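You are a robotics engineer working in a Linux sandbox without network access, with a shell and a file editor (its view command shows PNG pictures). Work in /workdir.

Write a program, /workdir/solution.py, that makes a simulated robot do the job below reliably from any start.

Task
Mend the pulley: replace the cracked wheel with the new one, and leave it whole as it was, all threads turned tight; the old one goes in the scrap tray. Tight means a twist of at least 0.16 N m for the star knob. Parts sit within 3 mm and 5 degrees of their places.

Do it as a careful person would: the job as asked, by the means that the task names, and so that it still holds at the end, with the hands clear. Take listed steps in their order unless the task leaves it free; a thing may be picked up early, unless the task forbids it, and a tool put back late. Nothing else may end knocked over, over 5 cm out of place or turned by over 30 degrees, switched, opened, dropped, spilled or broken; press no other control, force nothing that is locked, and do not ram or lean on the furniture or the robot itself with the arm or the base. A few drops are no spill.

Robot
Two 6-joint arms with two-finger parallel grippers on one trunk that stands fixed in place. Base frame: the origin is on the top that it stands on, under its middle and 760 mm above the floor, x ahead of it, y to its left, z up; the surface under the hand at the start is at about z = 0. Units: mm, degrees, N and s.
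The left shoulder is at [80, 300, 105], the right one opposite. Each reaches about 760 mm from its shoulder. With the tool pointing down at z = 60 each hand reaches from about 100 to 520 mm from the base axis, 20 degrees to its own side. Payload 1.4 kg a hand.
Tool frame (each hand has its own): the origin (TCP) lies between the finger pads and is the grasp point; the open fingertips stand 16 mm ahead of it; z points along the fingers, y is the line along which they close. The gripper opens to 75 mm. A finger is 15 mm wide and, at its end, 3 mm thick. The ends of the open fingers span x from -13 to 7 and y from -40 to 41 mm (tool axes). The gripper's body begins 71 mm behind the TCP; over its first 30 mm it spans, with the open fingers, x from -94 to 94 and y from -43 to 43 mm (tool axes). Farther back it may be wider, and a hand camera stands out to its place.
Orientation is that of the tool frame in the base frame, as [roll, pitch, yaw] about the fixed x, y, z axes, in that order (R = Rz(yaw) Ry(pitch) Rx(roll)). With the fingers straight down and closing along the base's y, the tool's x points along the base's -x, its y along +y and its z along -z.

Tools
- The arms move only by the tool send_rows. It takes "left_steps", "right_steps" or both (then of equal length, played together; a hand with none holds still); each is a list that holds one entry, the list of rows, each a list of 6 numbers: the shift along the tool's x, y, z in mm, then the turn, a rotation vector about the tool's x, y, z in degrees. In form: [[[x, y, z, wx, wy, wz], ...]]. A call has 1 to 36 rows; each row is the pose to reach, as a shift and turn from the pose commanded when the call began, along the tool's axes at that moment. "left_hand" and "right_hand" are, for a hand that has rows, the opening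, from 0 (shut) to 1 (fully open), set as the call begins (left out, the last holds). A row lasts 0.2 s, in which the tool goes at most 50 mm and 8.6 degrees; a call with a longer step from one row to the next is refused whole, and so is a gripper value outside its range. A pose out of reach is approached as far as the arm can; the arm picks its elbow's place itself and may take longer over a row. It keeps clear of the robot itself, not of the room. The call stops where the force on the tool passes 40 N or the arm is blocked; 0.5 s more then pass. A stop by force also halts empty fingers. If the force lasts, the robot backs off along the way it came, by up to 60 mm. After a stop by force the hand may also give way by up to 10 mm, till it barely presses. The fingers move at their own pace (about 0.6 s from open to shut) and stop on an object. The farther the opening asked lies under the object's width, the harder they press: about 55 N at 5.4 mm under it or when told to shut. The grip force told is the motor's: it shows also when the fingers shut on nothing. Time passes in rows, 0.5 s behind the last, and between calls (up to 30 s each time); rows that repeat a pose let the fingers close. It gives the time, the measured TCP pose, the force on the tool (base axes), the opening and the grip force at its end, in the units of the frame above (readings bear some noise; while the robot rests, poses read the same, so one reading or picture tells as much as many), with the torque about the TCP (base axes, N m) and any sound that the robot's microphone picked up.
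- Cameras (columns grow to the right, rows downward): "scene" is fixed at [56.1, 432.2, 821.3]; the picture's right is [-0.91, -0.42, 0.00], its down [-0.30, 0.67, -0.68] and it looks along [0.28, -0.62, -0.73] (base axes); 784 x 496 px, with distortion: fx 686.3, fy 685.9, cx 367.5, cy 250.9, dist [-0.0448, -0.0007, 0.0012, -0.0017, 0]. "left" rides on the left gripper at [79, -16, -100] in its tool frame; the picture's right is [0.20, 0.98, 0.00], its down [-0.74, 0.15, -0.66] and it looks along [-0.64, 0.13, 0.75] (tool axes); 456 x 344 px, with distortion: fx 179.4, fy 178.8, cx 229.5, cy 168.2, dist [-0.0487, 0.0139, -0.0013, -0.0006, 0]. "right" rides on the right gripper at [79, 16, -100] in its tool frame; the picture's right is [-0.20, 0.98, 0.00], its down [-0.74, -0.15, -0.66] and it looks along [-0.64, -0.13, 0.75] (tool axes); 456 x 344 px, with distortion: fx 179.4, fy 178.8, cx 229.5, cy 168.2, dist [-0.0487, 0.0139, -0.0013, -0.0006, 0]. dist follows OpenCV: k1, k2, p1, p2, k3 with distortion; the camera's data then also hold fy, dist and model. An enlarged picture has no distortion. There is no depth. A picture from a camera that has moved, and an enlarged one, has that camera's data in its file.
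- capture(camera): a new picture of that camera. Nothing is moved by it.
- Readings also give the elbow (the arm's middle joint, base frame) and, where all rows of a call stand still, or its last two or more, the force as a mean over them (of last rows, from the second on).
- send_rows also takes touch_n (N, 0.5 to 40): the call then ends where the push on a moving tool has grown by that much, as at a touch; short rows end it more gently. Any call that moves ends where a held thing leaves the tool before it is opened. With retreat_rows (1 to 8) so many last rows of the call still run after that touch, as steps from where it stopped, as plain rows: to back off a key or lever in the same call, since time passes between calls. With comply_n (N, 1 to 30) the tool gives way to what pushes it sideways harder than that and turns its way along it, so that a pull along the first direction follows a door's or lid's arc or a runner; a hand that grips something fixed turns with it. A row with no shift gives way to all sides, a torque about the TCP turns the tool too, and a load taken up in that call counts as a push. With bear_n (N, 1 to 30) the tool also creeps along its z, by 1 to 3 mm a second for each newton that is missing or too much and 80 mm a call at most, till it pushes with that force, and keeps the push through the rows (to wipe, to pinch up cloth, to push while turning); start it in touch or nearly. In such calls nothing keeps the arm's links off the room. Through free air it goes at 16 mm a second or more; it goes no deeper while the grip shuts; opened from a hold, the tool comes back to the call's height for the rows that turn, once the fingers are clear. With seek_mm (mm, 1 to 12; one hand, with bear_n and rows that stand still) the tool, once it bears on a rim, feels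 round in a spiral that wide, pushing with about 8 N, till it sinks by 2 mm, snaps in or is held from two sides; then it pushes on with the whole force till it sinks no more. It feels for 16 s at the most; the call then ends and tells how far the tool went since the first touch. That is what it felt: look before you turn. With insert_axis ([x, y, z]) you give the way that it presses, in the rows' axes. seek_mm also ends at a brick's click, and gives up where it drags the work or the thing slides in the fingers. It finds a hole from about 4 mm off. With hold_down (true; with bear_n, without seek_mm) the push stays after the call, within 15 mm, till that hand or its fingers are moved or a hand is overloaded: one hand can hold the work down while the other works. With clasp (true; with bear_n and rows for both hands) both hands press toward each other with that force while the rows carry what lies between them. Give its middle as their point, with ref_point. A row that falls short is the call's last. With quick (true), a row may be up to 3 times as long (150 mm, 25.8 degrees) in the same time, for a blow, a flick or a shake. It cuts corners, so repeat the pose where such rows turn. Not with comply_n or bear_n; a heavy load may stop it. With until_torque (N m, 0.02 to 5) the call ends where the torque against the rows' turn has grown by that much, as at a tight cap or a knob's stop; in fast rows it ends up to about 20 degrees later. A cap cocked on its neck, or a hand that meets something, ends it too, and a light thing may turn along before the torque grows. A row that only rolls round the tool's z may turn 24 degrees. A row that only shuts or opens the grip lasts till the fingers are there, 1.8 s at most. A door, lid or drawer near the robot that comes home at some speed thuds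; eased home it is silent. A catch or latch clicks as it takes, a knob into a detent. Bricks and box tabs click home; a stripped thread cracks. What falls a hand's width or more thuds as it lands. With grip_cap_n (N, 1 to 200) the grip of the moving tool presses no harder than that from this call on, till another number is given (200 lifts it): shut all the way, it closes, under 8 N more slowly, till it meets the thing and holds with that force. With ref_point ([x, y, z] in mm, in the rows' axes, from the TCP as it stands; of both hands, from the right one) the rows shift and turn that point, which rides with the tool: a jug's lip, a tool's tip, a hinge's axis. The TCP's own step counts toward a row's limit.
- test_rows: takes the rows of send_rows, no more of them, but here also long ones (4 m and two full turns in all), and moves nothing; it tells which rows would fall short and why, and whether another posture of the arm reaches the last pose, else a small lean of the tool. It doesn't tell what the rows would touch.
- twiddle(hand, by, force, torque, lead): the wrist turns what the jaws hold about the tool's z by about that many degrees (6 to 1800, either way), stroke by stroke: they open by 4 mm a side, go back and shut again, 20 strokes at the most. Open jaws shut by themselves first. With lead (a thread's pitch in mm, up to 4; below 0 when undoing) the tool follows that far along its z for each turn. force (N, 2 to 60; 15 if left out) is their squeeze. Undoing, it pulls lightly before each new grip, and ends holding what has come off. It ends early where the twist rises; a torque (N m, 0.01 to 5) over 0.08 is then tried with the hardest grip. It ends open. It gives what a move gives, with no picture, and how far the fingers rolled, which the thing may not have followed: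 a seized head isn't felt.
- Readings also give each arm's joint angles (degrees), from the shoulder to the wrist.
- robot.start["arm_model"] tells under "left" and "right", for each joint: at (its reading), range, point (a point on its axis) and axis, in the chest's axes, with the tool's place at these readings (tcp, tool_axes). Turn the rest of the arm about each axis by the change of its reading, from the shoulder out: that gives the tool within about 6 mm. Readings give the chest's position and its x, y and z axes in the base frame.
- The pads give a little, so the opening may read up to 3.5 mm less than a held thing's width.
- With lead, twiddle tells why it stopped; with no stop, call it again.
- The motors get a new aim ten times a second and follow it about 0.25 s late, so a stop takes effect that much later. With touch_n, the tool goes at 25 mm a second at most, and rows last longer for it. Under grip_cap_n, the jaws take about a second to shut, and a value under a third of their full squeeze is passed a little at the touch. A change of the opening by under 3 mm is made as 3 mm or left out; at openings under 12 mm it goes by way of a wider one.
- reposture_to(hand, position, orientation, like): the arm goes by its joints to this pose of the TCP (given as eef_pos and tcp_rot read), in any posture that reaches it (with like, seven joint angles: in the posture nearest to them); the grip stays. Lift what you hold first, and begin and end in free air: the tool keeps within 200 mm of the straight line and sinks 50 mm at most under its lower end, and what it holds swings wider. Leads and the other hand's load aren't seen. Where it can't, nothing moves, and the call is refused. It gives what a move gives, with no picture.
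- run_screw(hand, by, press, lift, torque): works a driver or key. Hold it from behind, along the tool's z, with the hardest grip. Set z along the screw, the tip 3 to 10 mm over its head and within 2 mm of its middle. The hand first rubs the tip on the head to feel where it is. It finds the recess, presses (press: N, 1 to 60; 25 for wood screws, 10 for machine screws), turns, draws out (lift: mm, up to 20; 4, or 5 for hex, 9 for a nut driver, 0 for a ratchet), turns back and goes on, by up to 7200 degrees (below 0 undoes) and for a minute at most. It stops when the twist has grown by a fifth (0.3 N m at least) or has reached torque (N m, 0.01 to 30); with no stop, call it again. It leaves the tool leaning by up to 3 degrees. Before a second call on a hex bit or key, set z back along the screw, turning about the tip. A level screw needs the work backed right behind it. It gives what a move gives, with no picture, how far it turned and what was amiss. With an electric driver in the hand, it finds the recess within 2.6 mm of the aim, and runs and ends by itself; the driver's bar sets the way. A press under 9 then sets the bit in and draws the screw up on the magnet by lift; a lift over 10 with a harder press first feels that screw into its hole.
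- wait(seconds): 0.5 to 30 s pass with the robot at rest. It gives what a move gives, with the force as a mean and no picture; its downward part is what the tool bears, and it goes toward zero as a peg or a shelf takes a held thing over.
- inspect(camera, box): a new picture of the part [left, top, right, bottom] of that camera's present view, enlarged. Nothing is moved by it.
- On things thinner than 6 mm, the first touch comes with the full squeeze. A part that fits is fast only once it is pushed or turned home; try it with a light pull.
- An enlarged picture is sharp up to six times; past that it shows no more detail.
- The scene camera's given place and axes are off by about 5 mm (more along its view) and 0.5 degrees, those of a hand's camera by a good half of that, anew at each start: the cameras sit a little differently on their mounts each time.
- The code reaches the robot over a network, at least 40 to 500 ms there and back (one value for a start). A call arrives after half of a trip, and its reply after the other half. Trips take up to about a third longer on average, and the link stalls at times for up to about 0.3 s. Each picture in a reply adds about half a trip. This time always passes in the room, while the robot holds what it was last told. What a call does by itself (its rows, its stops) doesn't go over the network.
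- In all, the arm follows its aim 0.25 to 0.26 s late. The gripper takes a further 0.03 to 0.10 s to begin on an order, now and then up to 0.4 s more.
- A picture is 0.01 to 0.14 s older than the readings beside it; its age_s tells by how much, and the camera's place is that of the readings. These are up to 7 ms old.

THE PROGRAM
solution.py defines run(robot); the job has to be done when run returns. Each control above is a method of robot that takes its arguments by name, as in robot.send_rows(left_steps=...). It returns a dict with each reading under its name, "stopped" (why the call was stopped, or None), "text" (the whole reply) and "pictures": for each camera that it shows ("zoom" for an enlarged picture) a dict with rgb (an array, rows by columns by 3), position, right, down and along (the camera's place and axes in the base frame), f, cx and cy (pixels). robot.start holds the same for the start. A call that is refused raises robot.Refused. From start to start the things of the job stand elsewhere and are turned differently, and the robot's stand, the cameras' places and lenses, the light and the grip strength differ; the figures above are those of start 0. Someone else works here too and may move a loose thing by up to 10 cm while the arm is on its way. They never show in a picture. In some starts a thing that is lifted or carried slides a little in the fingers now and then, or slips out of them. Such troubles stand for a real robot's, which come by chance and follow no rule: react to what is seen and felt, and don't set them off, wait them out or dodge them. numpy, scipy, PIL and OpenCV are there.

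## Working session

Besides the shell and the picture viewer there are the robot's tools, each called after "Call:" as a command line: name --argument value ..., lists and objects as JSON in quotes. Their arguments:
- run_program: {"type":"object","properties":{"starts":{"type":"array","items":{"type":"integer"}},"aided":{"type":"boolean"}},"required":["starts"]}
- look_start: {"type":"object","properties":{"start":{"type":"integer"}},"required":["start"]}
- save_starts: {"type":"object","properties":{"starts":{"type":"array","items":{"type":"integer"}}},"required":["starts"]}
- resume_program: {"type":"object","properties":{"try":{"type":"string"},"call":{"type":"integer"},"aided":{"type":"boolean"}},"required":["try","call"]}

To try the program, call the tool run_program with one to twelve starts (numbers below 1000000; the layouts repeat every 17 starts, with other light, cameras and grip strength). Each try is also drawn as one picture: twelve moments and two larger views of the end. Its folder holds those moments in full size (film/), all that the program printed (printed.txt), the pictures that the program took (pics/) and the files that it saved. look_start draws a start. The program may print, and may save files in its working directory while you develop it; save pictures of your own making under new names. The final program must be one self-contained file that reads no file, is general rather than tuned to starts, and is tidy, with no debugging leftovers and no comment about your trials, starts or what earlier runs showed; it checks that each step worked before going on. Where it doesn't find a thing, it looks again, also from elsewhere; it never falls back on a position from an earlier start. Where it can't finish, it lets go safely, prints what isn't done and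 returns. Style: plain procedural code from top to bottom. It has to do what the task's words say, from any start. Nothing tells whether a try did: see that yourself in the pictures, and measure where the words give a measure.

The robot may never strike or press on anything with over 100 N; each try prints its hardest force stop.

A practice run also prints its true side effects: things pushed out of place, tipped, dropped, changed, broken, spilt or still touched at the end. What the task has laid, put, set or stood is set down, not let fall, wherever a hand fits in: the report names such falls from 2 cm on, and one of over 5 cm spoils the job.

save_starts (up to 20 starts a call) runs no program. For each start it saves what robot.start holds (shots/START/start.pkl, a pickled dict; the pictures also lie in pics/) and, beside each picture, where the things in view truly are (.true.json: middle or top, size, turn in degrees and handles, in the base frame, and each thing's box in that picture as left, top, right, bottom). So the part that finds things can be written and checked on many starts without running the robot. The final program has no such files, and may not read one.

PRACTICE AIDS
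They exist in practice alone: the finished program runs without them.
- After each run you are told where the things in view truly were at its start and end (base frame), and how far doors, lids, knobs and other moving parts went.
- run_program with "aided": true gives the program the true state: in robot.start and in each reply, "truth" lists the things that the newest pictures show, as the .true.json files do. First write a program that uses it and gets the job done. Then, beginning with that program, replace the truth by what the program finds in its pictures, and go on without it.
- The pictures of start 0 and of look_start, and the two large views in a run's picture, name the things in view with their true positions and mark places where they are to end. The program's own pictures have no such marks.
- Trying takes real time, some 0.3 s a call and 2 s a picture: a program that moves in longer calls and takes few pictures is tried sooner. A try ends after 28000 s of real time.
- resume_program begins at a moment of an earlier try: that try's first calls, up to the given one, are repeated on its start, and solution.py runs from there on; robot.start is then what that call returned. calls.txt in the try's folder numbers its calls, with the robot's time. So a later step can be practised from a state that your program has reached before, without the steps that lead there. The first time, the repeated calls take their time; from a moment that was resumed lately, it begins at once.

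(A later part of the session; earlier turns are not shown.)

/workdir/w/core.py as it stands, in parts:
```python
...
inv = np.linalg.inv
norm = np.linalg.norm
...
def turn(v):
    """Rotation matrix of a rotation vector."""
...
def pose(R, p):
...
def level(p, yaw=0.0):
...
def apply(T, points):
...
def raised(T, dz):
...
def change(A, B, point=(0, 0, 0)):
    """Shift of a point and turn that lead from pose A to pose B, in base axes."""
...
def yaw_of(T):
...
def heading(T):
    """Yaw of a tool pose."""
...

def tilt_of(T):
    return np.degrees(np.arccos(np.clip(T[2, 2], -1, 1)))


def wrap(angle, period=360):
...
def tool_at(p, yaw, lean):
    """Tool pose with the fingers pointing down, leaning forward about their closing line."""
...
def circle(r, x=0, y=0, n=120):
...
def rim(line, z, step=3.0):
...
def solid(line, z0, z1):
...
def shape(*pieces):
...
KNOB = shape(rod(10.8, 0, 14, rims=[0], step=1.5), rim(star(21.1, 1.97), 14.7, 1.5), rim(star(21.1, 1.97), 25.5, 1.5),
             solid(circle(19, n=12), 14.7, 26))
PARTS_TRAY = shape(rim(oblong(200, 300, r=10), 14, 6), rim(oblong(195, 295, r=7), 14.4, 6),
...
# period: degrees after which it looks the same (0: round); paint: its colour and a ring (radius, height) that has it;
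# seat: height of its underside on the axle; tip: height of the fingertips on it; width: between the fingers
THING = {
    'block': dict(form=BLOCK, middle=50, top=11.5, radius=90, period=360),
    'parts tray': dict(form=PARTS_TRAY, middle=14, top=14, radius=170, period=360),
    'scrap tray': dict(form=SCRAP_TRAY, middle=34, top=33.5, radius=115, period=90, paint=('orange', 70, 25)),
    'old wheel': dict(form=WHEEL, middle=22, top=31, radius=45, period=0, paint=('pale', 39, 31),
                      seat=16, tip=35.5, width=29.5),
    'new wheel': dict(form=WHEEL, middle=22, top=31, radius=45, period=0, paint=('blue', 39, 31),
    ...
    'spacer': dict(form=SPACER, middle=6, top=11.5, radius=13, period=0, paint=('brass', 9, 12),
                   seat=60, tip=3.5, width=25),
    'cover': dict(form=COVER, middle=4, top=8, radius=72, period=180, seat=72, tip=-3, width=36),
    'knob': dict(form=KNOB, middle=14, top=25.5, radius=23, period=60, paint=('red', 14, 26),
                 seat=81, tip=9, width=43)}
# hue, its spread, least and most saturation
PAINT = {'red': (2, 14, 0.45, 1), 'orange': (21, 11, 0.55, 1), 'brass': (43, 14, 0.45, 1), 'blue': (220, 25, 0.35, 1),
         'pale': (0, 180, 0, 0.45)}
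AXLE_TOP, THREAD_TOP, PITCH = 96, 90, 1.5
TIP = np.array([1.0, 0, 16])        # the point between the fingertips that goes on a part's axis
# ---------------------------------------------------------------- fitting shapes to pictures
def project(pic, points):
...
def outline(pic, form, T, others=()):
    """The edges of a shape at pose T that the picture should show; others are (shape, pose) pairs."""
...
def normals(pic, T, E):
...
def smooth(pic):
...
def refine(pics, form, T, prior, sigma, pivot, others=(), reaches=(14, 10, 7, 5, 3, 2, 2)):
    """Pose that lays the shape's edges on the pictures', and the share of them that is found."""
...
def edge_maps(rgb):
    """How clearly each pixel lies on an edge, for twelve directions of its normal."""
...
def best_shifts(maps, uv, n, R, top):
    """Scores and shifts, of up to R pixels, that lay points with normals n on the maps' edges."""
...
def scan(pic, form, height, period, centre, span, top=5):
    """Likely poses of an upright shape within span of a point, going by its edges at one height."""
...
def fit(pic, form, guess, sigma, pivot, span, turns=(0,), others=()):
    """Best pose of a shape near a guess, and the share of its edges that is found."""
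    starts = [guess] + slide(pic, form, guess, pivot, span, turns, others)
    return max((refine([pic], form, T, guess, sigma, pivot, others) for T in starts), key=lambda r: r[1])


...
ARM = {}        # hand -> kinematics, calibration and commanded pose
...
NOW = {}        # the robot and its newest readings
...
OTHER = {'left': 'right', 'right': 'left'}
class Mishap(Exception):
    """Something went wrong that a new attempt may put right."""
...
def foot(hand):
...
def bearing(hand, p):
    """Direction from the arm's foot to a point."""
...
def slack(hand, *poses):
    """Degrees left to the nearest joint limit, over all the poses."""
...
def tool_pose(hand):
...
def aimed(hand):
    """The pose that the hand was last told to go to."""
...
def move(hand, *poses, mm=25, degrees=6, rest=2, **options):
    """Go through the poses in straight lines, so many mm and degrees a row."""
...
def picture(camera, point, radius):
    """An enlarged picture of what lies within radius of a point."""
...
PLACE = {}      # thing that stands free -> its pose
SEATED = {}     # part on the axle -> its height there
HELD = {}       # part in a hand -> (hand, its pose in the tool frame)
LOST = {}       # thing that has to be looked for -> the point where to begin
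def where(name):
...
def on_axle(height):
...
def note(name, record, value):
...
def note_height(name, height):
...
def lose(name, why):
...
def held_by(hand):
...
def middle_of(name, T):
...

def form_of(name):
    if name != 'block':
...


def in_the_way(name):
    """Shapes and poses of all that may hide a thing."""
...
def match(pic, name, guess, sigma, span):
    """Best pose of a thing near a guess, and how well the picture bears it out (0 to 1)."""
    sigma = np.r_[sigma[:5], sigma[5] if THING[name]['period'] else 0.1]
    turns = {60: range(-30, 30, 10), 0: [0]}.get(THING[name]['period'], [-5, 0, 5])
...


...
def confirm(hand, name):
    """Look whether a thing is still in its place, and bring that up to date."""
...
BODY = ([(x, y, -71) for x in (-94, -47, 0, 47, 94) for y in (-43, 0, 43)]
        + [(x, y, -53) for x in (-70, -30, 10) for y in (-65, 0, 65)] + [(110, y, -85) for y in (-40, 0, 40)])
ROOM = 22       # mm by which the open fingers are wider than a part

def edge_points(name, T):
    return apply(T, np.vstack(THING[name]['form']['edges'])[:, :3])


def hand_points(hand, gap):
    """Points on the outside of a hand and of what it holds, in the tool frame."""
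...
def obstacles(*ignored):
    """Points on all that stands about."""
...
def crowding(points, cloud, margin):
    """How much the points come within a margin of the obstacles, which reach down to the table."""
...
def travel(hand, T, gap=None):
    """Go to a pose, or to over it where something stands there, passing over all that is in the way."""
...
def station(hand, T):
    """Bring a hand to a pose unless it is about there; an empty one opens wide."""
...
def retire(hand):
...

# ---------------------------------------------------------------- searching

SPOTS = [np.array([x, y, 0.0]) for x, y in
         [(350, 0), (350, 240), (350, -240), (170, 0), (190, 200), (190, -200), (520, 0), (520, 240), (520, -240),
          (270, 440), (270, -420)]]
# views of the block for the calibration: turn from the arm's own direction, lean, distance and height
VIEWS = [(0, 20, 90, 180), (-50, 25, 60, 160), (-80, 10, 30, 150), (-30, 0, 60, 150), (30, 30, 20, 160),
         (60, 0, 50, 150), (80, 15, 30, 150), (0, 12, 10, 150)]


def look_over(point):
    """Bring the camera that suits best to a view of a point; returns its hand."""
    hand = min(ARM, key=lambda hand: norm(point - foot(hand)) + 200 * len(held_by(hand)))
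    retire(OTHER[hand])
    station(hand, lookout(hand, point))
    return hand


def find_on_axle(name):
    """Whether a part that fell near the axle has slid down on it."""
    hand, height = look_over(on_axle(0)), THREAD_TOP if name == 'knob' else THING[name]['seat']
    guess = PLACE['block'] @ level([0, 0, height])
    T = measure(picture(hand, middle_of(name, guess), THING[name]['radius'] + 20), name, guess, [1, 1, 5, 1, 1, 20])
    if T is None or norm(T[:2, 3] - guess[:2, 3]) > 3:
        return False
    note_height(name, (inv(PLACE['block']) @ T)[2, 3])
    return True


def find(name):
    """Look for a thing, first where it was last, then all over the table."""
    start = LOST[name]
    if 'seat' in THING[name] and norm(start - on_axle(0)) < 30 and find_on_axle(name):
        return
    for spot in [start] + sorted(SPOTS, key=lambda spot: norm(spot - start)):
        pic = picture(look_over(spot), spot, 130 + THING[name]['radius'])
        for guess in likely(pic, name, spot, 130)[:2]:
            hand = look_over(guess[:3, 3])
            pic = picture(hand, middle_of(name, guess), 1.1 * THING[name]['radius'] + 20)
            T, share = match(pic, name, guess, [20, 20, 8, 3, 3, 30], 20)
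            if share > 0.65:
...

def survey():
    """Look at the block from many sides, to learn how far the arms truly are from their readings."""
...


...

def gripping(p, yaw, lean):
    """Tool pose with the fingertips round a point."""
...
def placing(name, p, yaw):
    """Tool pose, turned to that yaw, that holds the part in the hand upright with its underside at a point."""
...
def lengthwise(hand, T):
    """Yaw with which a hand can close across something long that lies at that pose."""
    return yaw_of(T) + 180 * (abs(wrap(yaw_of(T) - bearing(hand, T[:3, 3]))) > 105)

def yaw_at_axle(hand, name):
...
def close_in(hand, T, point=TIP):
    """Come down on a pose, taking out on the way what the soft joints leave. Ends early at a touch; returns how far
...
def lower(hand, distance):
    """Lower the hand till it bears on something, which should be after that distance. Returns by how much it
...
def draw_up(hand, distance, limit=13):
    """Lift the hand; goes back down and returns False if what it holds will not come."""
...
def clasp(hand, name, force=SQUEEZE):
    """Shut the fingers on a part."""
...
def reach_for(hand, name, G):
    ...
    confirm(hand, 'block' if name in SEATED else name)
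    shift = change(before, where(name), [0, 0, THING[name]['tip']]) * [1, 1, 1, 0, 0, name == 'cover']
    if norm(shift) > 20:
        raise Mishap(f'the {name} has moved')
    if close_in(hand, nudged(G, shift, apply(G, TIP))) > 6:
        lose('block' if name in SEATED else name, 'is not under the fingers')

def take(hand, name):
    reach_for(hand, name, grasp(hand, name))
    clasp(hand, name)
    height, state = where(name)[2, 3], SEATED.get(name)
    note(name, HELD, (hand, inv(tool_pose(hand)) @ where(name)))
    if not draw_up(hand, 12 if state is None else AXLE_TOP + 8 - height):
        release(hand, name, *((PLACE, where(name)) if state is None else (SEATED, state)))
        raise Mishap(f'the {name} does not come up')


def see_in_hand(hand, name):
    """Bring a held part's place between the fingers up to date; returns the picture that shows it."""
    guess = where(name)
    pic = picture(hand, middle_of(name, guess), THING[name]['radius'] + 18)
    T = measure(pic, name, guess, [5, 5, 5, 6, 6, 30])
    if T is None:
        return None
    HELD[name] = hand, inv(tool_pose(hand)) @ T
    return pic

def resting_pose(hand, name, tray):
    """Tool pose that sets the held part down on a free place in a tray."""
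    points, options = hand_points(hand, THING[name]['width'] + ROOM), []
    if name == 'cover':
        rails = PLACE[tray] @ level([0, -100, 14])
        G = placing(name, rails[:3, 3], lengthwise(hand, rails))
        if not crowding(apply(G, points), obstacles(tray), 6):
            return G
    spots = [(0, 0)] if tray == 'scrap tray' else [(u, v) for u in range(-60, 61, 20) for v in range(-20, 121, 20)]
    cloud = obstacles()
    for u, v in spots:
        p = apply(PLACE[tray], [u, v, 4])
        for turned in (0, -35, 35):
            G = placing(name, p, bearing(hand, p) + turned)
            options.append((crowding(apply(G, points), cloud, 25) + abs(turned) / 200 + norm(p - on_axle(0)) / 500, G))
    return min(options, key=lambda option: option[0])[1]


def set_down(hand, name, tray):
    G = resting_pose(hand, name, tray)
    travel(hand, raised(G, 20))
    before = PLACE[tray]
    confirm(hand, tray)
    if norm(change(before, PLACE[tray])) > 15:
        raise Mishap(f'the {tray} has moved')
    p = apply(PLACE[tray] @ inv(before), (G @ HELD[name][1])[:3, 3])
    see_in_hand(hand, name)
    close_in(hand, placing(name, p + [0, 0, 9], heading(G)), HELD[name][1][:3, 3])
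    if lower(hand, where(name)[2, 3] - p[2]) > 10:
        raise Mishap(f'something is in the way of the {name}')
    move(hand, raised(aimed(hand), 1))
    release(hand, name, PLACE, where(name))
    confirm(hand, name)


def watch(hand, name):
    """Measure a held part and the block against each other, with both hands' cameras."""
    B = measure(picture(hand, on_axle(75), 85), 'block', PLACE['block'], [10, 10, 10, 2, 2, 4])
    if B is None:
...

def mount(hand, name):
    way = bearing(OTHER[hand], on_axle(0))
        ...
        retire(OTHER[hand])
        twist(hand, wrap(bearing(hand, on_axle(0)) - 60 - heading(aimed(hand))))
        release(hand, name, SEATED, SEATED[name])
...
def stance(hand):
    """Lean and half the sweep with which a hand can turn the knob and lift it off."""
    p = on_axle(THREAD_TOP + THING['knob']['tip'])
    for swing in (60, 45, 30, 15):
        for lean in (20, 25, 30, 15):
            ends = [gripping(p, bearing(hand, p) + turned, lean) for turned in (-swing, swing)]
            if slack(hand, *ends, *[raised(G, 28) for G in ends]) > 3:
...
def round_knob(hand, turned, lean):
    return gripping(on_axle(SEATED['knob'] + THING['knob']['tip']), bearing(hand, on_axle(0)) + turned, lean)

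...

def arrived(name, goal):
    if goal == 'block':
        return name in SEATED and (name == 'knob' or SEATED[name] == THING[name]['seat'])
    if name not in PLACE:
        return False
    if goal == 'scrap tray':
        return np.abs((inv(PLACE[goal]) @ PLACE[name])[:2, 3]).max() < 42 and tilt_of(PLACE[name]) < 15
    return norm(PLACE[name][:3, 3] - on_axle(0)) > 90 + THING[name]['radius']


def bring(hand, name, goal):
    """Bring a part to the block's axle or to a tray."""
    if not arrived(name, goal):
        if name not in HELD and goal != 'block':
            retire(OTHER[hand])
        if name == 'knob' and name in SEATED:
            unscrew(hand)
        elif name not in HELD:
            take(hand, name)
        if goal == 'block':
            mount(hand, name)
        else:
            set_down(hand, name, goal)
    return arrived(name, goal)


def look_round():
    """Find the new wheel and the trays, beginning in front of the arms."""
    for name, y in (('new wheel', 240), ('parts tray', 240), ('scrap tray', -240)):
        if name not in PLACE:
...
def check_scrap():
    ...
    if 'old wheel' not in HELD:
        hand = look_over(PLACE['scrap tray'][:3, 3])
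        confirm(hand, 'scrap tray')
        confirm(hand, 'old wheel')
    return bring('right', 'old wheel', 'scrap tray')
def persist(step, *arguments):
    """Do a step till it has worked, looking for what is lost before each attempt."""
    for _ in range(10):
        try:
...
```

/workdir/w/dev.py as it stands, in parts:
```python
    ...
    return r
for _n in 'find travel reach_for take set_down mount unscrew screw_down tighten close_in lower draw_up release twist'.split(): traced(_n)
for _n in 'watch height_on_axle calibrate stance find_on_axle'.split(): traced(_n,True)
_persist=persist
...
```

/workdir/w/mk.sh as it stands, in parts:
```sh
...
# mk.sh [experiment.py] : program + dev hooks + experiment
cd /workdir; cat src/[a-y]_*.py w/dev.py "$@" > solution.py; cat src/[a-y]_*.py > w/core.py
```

View /workdir/w/a.png

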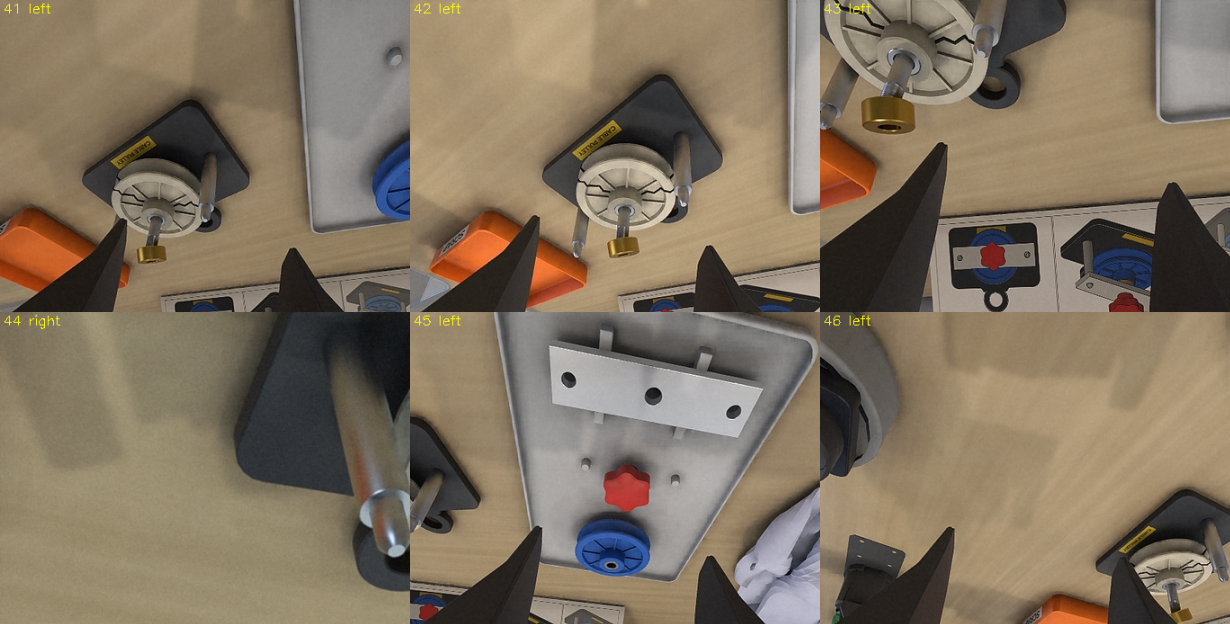

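```bash
cd /workdir; cp -r src w/src_v1; python3 - <<'E'
import re
def edit(p,*pairs):
    s=open(p).read()
    for a,b in pairs:
        assert a in s,(p,a)
        s=s.replace(a,b)
    open(p,'w').write(s)
def swap(p,name,new):
    s=open(p).read();m=re.search(r'^def %s\(.*?(?=^\S|\Z)'%name,s,re.S|re.M);assert m,name
    tail='\n\n\n' if m.end()<len(s) else '\n'
    open(p,'w').write(s[:m.start()]+(new.strip('\n')+tail if new.strip() else '')+s[m.end():])
open('w/ed.py','w').write('''import re
def edit(p,*pairs):
    p='/workdir/src/'+p;s=open(p).read()
    for a,b in pairs:
        assert a in s,(p,a)
        s=s.replace(a,b)
    open(p,'w').write(s)
def swap(p,name,new):
    p='/workdir/src/'+p;s=open(p).read();m=re.search(r'^def %s\\(.*?(?=^\\S|\\Z)'%name,s,re.S|re.M);assert m,name
    tail='\\n\\n\\n' if m.end()<len(s) else '\\n'
    open(p,'w').write(s[:m.start()]+(new.strip('\\n')+tail if new.strip() else '')+s[m.end():])
''')
edit('src/c_parts.py',
 ("             solid(circle(19, n=12), 14.7, 26))","             solid(circle(19, n=12), 14.7, 26), rim(circle(5), 0, 1.5))"),
 ("# seat: height of its underside on the axle; tip: height of the fingertips on it; width: between the fingers",
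  "# seat: height of its underside on the axle; hold: height at which it is held; depth: how far the fingertips go past\n# that; width: between the fingers; leans: how far the fingers may lean from its axis"),
 ("seat=16, tip=35.5, width=29.5)","seat=16, hold=37, depth=1.5, width=29.5, leans=50)"),
 ("seat=60, tip=3.5, width=25)","seat=60, hold=6, depth=2.5, width=25, leans=90)"),
 ("seat=72, tip=-3, width=36)","\n                  seat=72, hold=4, depth=7, width=36, leans=70)"),
 ("period=180, \n","period=180,\n"),
 ("seat=81, tip=9, width=43)","seat=81, hold=20, depth=11, width=43, leans=180)"),
 ("the point between the fingertips that goes on a part's axis","the point between the fingertips, in the tool frame"))
swap('src/d_fit.py','slide','''
def slide(pic, form, poses, pivot, span, others, top=3):
    """The best few among the poses, each shifted across the view by up to span."""
    scales = [max(20, (apply(T, pivot) - pic['position']) @ pic['along']) / pic['f'] for T in poses]
    k = min(1, 0.55 * np.median(scales))
    R = int(span * k / np.median(scales)) + 1
    maps = edge_maps(cv2.resize(smooth(pic), None, fx=k, fy=k, interpolation=cv2.INTER_AREA))
    maps, ranked = np.pad(maps, [(0, 0), (R + 1, R + 1), (R + 1, R + 1)]), []
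    for T, mm in zip(poses, scales):
        E = outline(pic, form, T, others)
        if len(E) >= 10:
            _, uv, n = normals(pic, T, E)
            ranked += [(score, level((du * pic['right'] + dv * pic['down']) * mm / k) @ T)
                       for score, du, dv in best_shifts(maps, (uv + 0.5) * k + 0.5 + R, n, R, 3)]
    return [T for _, T in sorted(ranked, key=lambda r: -r[0])[:top]]
''')
edit('src/d_fit.py',("slide(pic, form, guess, pivot, span, turns, others)","slide(pic, form, [guess @ level([0, 0, 0], angle) for angle in turns], pivot, span, others)"))
edit('src/a_geo.py',('''def tilt_of(T):''','''def lean_of(T):
    """Forward lean of a tool pose."""
    return np.degrees(np.arctan2(-T[2, 0], -T[2, 2]))


def tilt_of(T):'''))

swap('src/f_see.py','painted','''
def paint_mask(pic, name):
    hue, saturation, _ = cv2.split(cv2.cvtColor(smooth(pic), cv2.COLOR_RGB2HSV))
    wanted, spread, least, most = PAINT[THING[name]['paint'][0]]
    return (np.abs(wrap(hue - wanted)) <= spread) & (least <= saturation) & (saturation <= most)


def painted(pic, name, T):
    """Whether the picture has a thing's colour where the thing would show it."""
    if 'paint' not in THING[name]:
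        return True
    _, radius, height = THING[name]['paint']
    ring = outline(pic, shape(rim(circle(radius), height)), T, in_the_way(name))
    u, v = project(pic, apply(T, ring[:, :3])).astype(int).T
    return paint_mask(pic, name)[v, u].sum() > 0.3 * len(ring)
''')
edit('src/f_see.py',("sigma[5] if THING[name]['period'] else 0.1]","sigma[5] if THING[name]['period'] else sigma[4]]"),
 ('''def form_of(name):''','''def edge_points(name, T):
    return apply(T, np.vstack(THING[name]['form']['edges'])[:, :3])


def form_of(name):'''))
swap('src/f_see.py','likely','')
swap('src/g_way.py','edge_points','')
swap('src/g_way.py','lookout','''
def lookout(hand, point, turned=0):
    """A pose from which the hand's camera has a point and its surroundings in view, if asked from one side."""
    way = bearing(hand, point)
    distance = np.clip(norm((point - foot(hand))[:2]), 215, 440)
    return tool_at(foot(hand) + turn([0, 0, way]) @ ([distance, 0, 170] - turn([0, 0, turned]) @ [90, 0, 0]),
                   way + turned, 20)
''')
s=open('src/g_way.py').read();i=s.index('# ---------------------------------------------------------------- searching');j=s.index('def survey')
survey=s[j:];open('src/g_way.py','w').write(s[:i].rstrip()+'\n')
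open('src/gg_find.py','w').write('''

# ---------------------------------------------------------------- searching

SPOTS = [np.array([x, y, 0.0]) for x, y in
         [(350, 0), (350, 240), (350, -240), (170, 0), (190, 200), (190, -200), (520, 0), (520, 240), (520, -240),
          (270, 440), (270, -420)]]
# views of the block for the calibration: turn from the arm's own direction, lean, distance and height
VIEWS = [(0, 20, 90, 180), (-50, 25, 60, 160), (-80, 10, 30, 150), (-30, 0, 60, 150), (30, 30, 20, 160),
         (60, 0, 50, 150), (80, 15, 30, 150), (0, 12, 10, 150)]
LOOSE = [20, 20, 20, 20, 20, 20]


def nearest_hand(point):
    return min(ARM, key=lambda hand: norm(point - foot(hand)) + 200 * len(held_by(hand)))


def look_over(hand, point, turned=0):
    retire(OTHER[hand])
    station(hand, lookout(hand, point, turned))


def likely(pic, name, centre, span, heights=(0,)):
    """Poses at which a picture may show an upright thing within span of a point, the best first."""
    thing, poses = THING[name], []
    sigma = LOOSE if 'seat' in thing else [20, 20, 8, 4, 4, 30]
    found = [match(pic, name, guess, sigma, 8) for height in heights
             for guess in scan(pic, thing['form'], thing['top'], thing['period'], centre + [0, 0, height], span)]
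    for T, share in sorted(found, key=lambda r: -r[1]):
        if share > 0.45 and all(norm(change(U, T)[:3]) > 20 or 'seat' not in thing for U in poses):
            poses.append(T)
    return poses


def patches(pic, name, centre, span):
    """Poses behind the patches of a part's colour that have about its size, the nearest to a point first."""
    mask = cv2.morphologyEx(paint_mask(pic, name).astype(np.uint8), cv2.MORPH_OPEN, np.ones((3, 3)))
    _, _, stats, middles = cv2.connectedComponentsWithStats(mask)
    points = []
    for area, (u, v) in zip(stats[1:, 4], middles[1:]):
        ray = pic['along'] + ((u - pic['cx']) * pic['right'] + (v - pic['cy']) * pic['down']) / pic['f']
        depth = (45 - pic['position'][2]) / min(ray[2], -0.05)
        point = pic['position'] + depth * ray
        if 0.3 < area * (depth / pic['f'] / THING[name]['radius']) ** 2 < 12 and norm((point - centre)[:2]) < span:
            points.append(point)
    return [level(point - [0, 0, THING[name]['middle']]) for point in sorted(points, key=lambda p: norm(p - centre))]


def leads(pic, name, centre):
    """Rough poses at which a picture may show a thing round a point."""
    if name in ('knob', 'spacer', 'new wheel'):
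        return patches(pic, name, centre, 200)[:5]
    return likely(pic, name, centre, 130, (4, 16, 45, 72, 90) if 'seat' in THING[name] else (0,))[:3]


def tumbled(pic, name, guess):
    """Poses that a part in line with a guess may have, at any height and however it lies."""
    pivot = np.array([0, 0, THING[name]['middle']])
    ray = middle_of(name, guess) - pic['position']
    ray /= norm(ray)
    if name == 'cover':
        across = np.cross(ray, guess[:3, 0])
        attitudes = [turn(ray * a) @ turn(across * b / norm(across)) @ guess[:3, :3] @ turn([c, 0, 0])
                     for a in (-4, 0, 4) for b in range(-48, 49, 12) for c in range(-60, 61, 30)]
    else:
        attitudes = [turn([0, 0, a]) @ turn([0, b, 0]) for b in range(0, 181, 18)
                     for a in np.arange(0, 360, 20 / max(0.05, np.sin(np.radians(b))))]
    poses = []
    for height in (12, 35, 58, 80, 102):
        middle = pic['position'] + ray * (height - pic['position'][2]) / min(ray[2], -0.05)
        poses += slide(pic, THING[name]['form'], [pose(R, middle - R @ pivot) for R in attitudes], pivot,
                       12 + 0.3 * THING[name]['radius'], (), 3)
    return [guess] + [match(pic, name, T, LOOSE, 3)[0] for T in poses]


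def best_of(pics, name, poses):
    """Of the poses a part may have, the one that the pictures bear out best, and how well (0 to 1)."""
    form, others, ranked = THING[name]['form'], in_the_way(name), []
    for T in poses:
        T, share = refine(pics, form, T, T, LOOSE, [0, 0, THING[name]['middle']], others)
        shown = np.mean([len(outline(pic, form, T, others)) / (len(outline(pic, form, T)) + 1) for pic in pics])
        possible = -10 < edge_points(name, T)[:, 2].min() < 110 and any(painted(pic, name, T) for pic in pics)
        ranked.append((share * min(1, 0.4 + shown) * possible, T))
    return sorted(ranked, key=lambda r: -r[0])


def examine(hand, name, guess):
    """Pose of a part that the hand's camera has in line with a guess, from there and from one side, or None."""
    pics, poses = [], []
    for least in (0.5, 0.62):
        if pics:
            look_over(hand, middle_of(name, guess), 45 * np.sign(bearing(hand, guess[:3, 3])))
        pics.append(picture(hand, middle_of(name, guess), 1.2 * THING[name]['radius'] + 25))
        ranked = best_of(pics, name, poses + tumbled(pics[-1], name, guess))
        (share, guess), poses = ranked[0], [T for _, T in ranked[:6]]
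        if share < least:
            return None
    return guess


def note_part(name, T):
    """Take down where a part has come to lie, which may be on the axle."""
    part = THING[name]
    if name != 'knob' and T[2, 2] < 0:
        T = T @ pose(turn([180, 0, 0]), [0, 0, 2 * part['middle']])
    relative = inv(PLACE['block']) @ T
    square = tilt_of(relative) < 6 and (name != 'cover' or abs(wrap(yaw_of(relative), 180)) < 5)
    highest = THREAD_TOP if name == 'knob' else part['seat']
    if square and norm(relative[:2, 3]) < 4 and part['seat'] - 3 < relative[2, 3] < highest + 3:
        note_height(name, relative[2, 3])
    else:
        note(name, PLACE, T)


def find(name):
    """Look for a thing, first where it was last, with either hand, then all over the table."""
    start, radius = LOST[name], THING[name]['radius']
    views = [(nearest_hand(spot), spot) for spot in [start] + sorted(SPOTS, key=lambda spot: norm(spot - start))]
    for hand, spot in [views[0], (OTHER[views[0][0]], start), *views[1:]]:
        look_over(hand, spot)
        for guess in leads(picture(hand, spot + [0, 0, 20], 140 + radius), name, spot):
            if 'seat' in THING[name]:
                look_over(hand, spot)
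                T = examine(hand, name, guess)
                if T is not None:
                    return note_part(name, T)
            else:
                look_over(hand, guess[:3, 3])
                T, share = match(picture(hand, middle_of(name, guess), 1.1 * radius + 20), name, guess,
                                 [20, 20, 8, 3, 3, 30], 20)
                if share > 0.65:
                    return note(name, PLACE, T)
    raise RuntimeError(f'the {name} is nowhere to be seen')


'''+survey)
edit('src/gg_find.py',("Of the poses a part may have, the one that the pictures bear out best, and how well (0 to 1).","How well the pictures bear out each of the poses that a part may have (0 to 1), the best first."))

p='src/h_hand.py'
swap(p,'gripping','''
def gripping(name, T, yaw, lean):
    """Tool pose with the fingers round a part at that pose, turned and leaning as seen from the part."""
    return T @ tool_at([0, 0, THING[name]['hold']], yaw, lean) @ level([0, 0, THING[name]['depth']] - TIP)
''')
edit(p,("    return yaw_of(T) + 180 * (abs(wrap(yaw_of(T) - bearing(hand, T[:3, 3]))) > 105)","    return yaw_of(T) + 180 * (abs(wrap(yaw_of(T) - bearing(hand, T[:3, 3]))) > 100)"))
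swap(p,'grasp','''
def cheapest(hand, options):
    """Of (cost, pose) pairs the best one, with a cost added where the arm hardly gets to the pose or over it."""
    best = np.inf, None
    for cost, G in sorted(options, key=lambda option: option[0]):
        if cost >= best[0]:
            break
        cost += 3 * max(0, 5 - slack(hand, G, raised(G, 35)))
        best = (cost, G) if cost < best[0] else best
    return best


def grasp(hand, name):
    """The cost and pose of a hand's best grasp on a part: best is one that can also hold it over the axle."""
    part, T = THING[name], where(name)
    points, cloud, options = hand_points(hand, part['width'] + ROOM), obstacles(name), []
    floor = min(6, edge_points(name, T)[:, 2].min() + 0.5)
    for lean in range(-part['leans'], part['leans'] + 1, 10):
        over = gripping(name, level(on_axle(AXLE_TOP + 22)), yaw_at_axle(hand, name), lean)
        awkward = abs(lean - 20) / 10 + np.clip(6 - slack(hand, over), 0, 6)
        for yaw in range(0, 360, 180 if name == 'cover' else 15):
            G = gripping(name, T, yaw, lean)
            G = raised(G, max(0, floor - apply(G, TIP)[2] + 7 * abs(G[2, 0])))
            if G[2, 2] < -0.55 and apply(G, BODY)[:, 2].min() > 15:
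                turned = wrap(heading(G) - bearing(hand, G[:3, 3]))
                options.append((awkward + 10 * crowding(apply(G, points), cloud, 10) + 15 * abs(G[2, 1])
                                + abs(turned) / 60, G))
    return cheapest(hand, options)
''')
edit(p,("[0, 0, THING[name]['tip']]) * [1","[0, 0, THING[name]['hold']]) * [1"),("apply(G, TIP))) > 6:","apply(G, TIP))) > 9:"))
swap(p,'take','''
def take(hand, name):
    """Take a part up, with the other hand where it lies too badly for this one."""
    cost, G = grasp(hand, name)
    if cost > 30 and (other := grasp(OTHER[hand], name))[0] < cost - 15:
        hand, (cost, G) = OTHER[hand], other
    if G is None:
        raise RuntimeError(f'the {name} lies where no hand can take it')
    if norm(tool_pose(OTHER[hand])[:2, 3] - G[:2, 3]) < 260:
        retire(OTHER[hand])
    reach_for(hand, name, G)
    clasp(hand, name)
    T = where(name)
    note(name, HELD, (hand, inv(tool_pose(hand)) @ T))
    if not draw_up(hand, max(12, (AXLE_TOP + 8 - T[2, 3]) * (norm((T[:3, 3] - on_axle(0))[:2]) < 8))):
        release(hand, name, PLACE, T)
        lose(name, 'does not come up')
''')
swap(p,'resting_pose','''
def resting_pose(hand, name, tray):
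    """Tool pose that sets the held part down, as upright as the hand can, on a free place in a tray; with no tray,
    on the table between the arms."""
    points, cloud, options = hand_points(hand, THING[name]['width'] + ROOM), obstacles(), []
    G = placing(name, np.zeros(3), 0)
    G = G @ pose(turn([0, lean_of(G) - np.clip(lean_of(G), -45, 32), 0]), np.zeros(3))
    T = G @ HELD[name][1]
    G = level(-np.r_[middle_of(name, T)[:2], edge_points(name, T)[:, 2].min()]) @ G
    if tray is None:
        spots = [np.array([x, y, 0.0]) for x in range(120, 351, 38) for y in range(-90, 91, 30)]
    elif tray == 'scrap tray':
        spots = [apply(PLACE[tray], [0, 0, 4])]
    else:
        spots = [apply(PLACE[tray], [u, v, 4]) for u in range(-60, 61, 20) for v in range(-20, 121, 20)]
        if name == 'cover':
            rails = PLACE[tray] @ level([0, -100, 14])
            U = level(rails[:3, 3], lengthwise(hand, rails)) @ G
            options.append((crowding(apply(U, points), obstacles(tray), 6) - 1, U))
    for p in spots:
        for turned in (0, -40, 40, -85, 85):
            U = level(p, bearing(hand, p) + turned) @ G
            options.append((crowding(apply(U, points), cloud, 25) + abs(turned) / 200 + norm(p - on_axle(0)) / 500, U))
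    return cheapest(hand, options)[1]
''')
swap(p,'set_down','''
def set_down(hand, name, tray):
    G = resting_pose(hand, name, tray)
    travel(hand, raised(G, 20))
    if tray:
        before = PLACE[tray]
        confirm(hand, tray)
        shift = change(before, PLACE[tray], apply(inv(before), G[:3, 3]))
        if norm(shift) > 20:
            raise Mishap(f'the {tray} has moved')
        G = level(shift[:3]) @ G
    see_in_hand(hand, name)
    if lower(hand, 9 + close_in(hand, raised(G, 9))) > 12:
        raise Mishap(f'something is in the way of the {name}')
    move(hand, raised(aimed(hand), 1))
    release(hand, name, PLACE, where(name))
    if tilt_of(PLACE[name]) > 10:
        lose(name, 'is not upright yet')
    confirm(hand, name)
''')
edit(p,("- 60 - heading(aimed(hand))","- 40 - heading(aimed(hand))"),
 ('''def mount(hand, name):''','''def can_mount(hand, name):
    G = placing(name, on_axle(AXLE_TOP + 14), yaw_at_axle(hand, name))
    return -5 < lean_of(G) < 45 and slack(hand, G) > 0


def mount(hand, name):'''))
edit('src/i_knob.py',
 ("    p = on_axle(THREAD_TOP + THING['knob']['tip'])\n","    p = on_axle(THREAD_TOP)\n"),
 ("gripping(p, bearing(hand, p) + turned, lean)","gripping('knob', level(p), bearing(hand, p) + turned, lean)"),
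 ("gripping(on_axle(SEATED['knob'] + THING['knob']['tip']), bearing","gripping('knob', level(on_axle(SEATED['knob'])), bearing"))
p='src/y_job.py'
swap(p,'arrived','''
def arrived(name, goal):
    if goal == 'block':
        return name in SEATED and (name == 'knob' or SEATED[name] == THING[name]['seat'])
    if name not in PLACE or tilt_of(PLACE[name]) > 10:
        return False
    inside = [40, 40] if goal == 'scrap tray' else [90, 140]
    return (np.abs(apply(inv(PLACE[goal]), PLACE[name][:3, 3]))[:2] < inside).all()
''')
swap(p,'bring','''
def bring(hand, name, goal):
    """Bring a part to the block's axle or to a tray. One that has fallen badly is first set down where this hand can
    take it well."""
    if not arrived(name, goal):
        if name == 'knob' and name in SEATED:
            retire(OTHER[hand])
            unscrew(hand)
        elif name not in HELD:
            take(hand, name)
        if not held_by(hand):
            set_down(OTHER[hand], name, None)
            retire(OTHER[hand])
        elif goal == 'block' and can_mount(hand, name):
            mount(hand, name)
        else:
            set_down(hand, name, 'parts tray' if goal == 'block' else goal)
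    return arrived(name, goal)
''')
edit(p,("        hand = look_over(PLACE['scrap tray'][:3, 3])\n        confirm(hand, 'scrap tray')\n        confirm(hand, 'old wheel')",
"        look_over('right', PLACE['scrap tray'][:3, 3])\n        confirm('right', 'scrap tray')\n        confirm('right', 'old wheel')"),("range(10):","range(14):"))
edit('w/dev.py',("stance find_on_axle'","stance examine grasp can_mount'"),("for _n in 'find travel","""_best_of=best_of
def best_of(pics,name,poses):
    r=_best_of(pics,name,poses);tr('best_of',name,[p['id'] for p in pics],*[f'{q:.2f} {fmt(T)}' for q,T in r[:3]])
    for p in pics: LOG[p['id']]['fits']=[(name,r[0][1],r[0][0],r[0][1],dict(SEATED))]
    return r
_tumbled=tumbled
def tumbled(*a):
    f=DEV['f'];DEV['f']=None
    try: return _tumbled(*a)
    finally: DEV['f']=f
for _n in 'find travel"""))
E
w/mk.sh; python3 -c "import solution"
cat > w/t15.py <<'E'
# offline: leads + tumbled on logged wide pictures.  t15.py RUN:start name idx,..
from ov import *
import core,time
np.set_printoptions(precision=1)
def setstate(run,l):
    core.ARM.update(load(run,'arm.pkl'));core.NOW.update(l['now'])
    for d,v in zip((PLACE,SEATED,HELD),l['state']): d.clear();d.update(v)
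if __name__=='__main__':
  ims=[]
  for arg in sys.argv[1:]:
    run,name,idx=arg.split('/');L=load(run)
    for i in map(int,idx.split(',')):
        l=L[i];setstate(run,l);pic=l['pic'];t0=time.time()
        a=pic['along']+((228-pic['cx'])*pic['right']+(172-pic['cy'])*pic['down'])/pic['f'];spot=pic['position']-a*pic['position'][2]/a[2]
        gs=leads(pic,name,spot);print(run,i,name,len(gs),round(time.time()-t0,1));th=[];txt=''
        for g in gs:
            r=best_of([pic],name,tumbled(pic,name,g));print('   ',g[:3,3],[(round(q,2),T[:3,3],round(tilt_of(T))) for q,T in r[:2]],round(time.time()-t0,1))
            th.append((THING[name]['form'],r[0][1]));txt+=f'{r[0][0]:.2f} '
        ims.append(draw(pic,th,2,(),txt))
  mont(ims,'/workdir/w/a.png',3,0.5)
E
cd w; python3 t15.py 15:113/spacer/41,43 15:110/knob/85 15:110/cover/73 14:100/spacer/58 | sed 's/np.float64//g; s/array//g; s/  */ /g'
```

```text
Traceback (most recent call last):
  File "<string>", line 1, in <module>
    import solution
  File "/workdir/solution.py", line 1206, in <module>
    STEPS = [('measure the arms at the block', survey),
                                               ^^^^^^
NameError: name 'survey' is not defined
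Traceback (most recent call last):
  File "/workdir/w/t15.py", line 2, in <module>
    from ov import *
  File "/workdir/w/ov.py", line 2, in <module>
    from core import *
  File "/workdir/w/core.py", line 1206, in <module>
    STEPS = [('measure the arms at the block', survey),
                                               ^^^^^^
NameError: name 'survey' is not defined
```

```bash
cd /workdir; ls src w; cat w/mk.sh; wc -l src/*.py
```

```text
src:
a_geo.py
b_shapes.py
c_parts.py
d_fit.py
e_arm.py
f_see.py
g_way.py
gg_find.py
h_hand.py
i_knob.py
y_job.py

w:
__pycache__
a.png
b.png
c.png
cal.pkl
core.py
dev.py
dev_old.py
dims.py
e0.py
e1.py
e2.py
e3.py
e4.py
ed.py
fv.py
kin.py
lib.py
lv.py
mk.sh
mod.py
mont.py
ov.py
rect.py
src_v1
t1.py
t10.py
t11.py
t12.py
t13.py
t14.py
t15.py
t2.py
t3.py
t4.py
t5.py
t6.py
t7.py
t8.py
t9.py
vis.py
#!/bin/bash
# mk.sh [experiment.py] : program + dev hooks + experiment
cd /workdir; cat src/[a-y]_*.py w/dev.py "$@" > solution.py; cat src/[a-y]_*.py > w/core.py
   85 src/a_geo.py
   61 src/b_shapes.py
   48 src/c_parts.py
  172 src/d_fit.py
  205 src/e_arm.py
  122 src/f_see.py
   71 src/g_way.py
  157 src/gg_find.py
  279 src/h_hand.py
   85 src/i_knob.py
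  105 src/y_job.py
 1390 total
```

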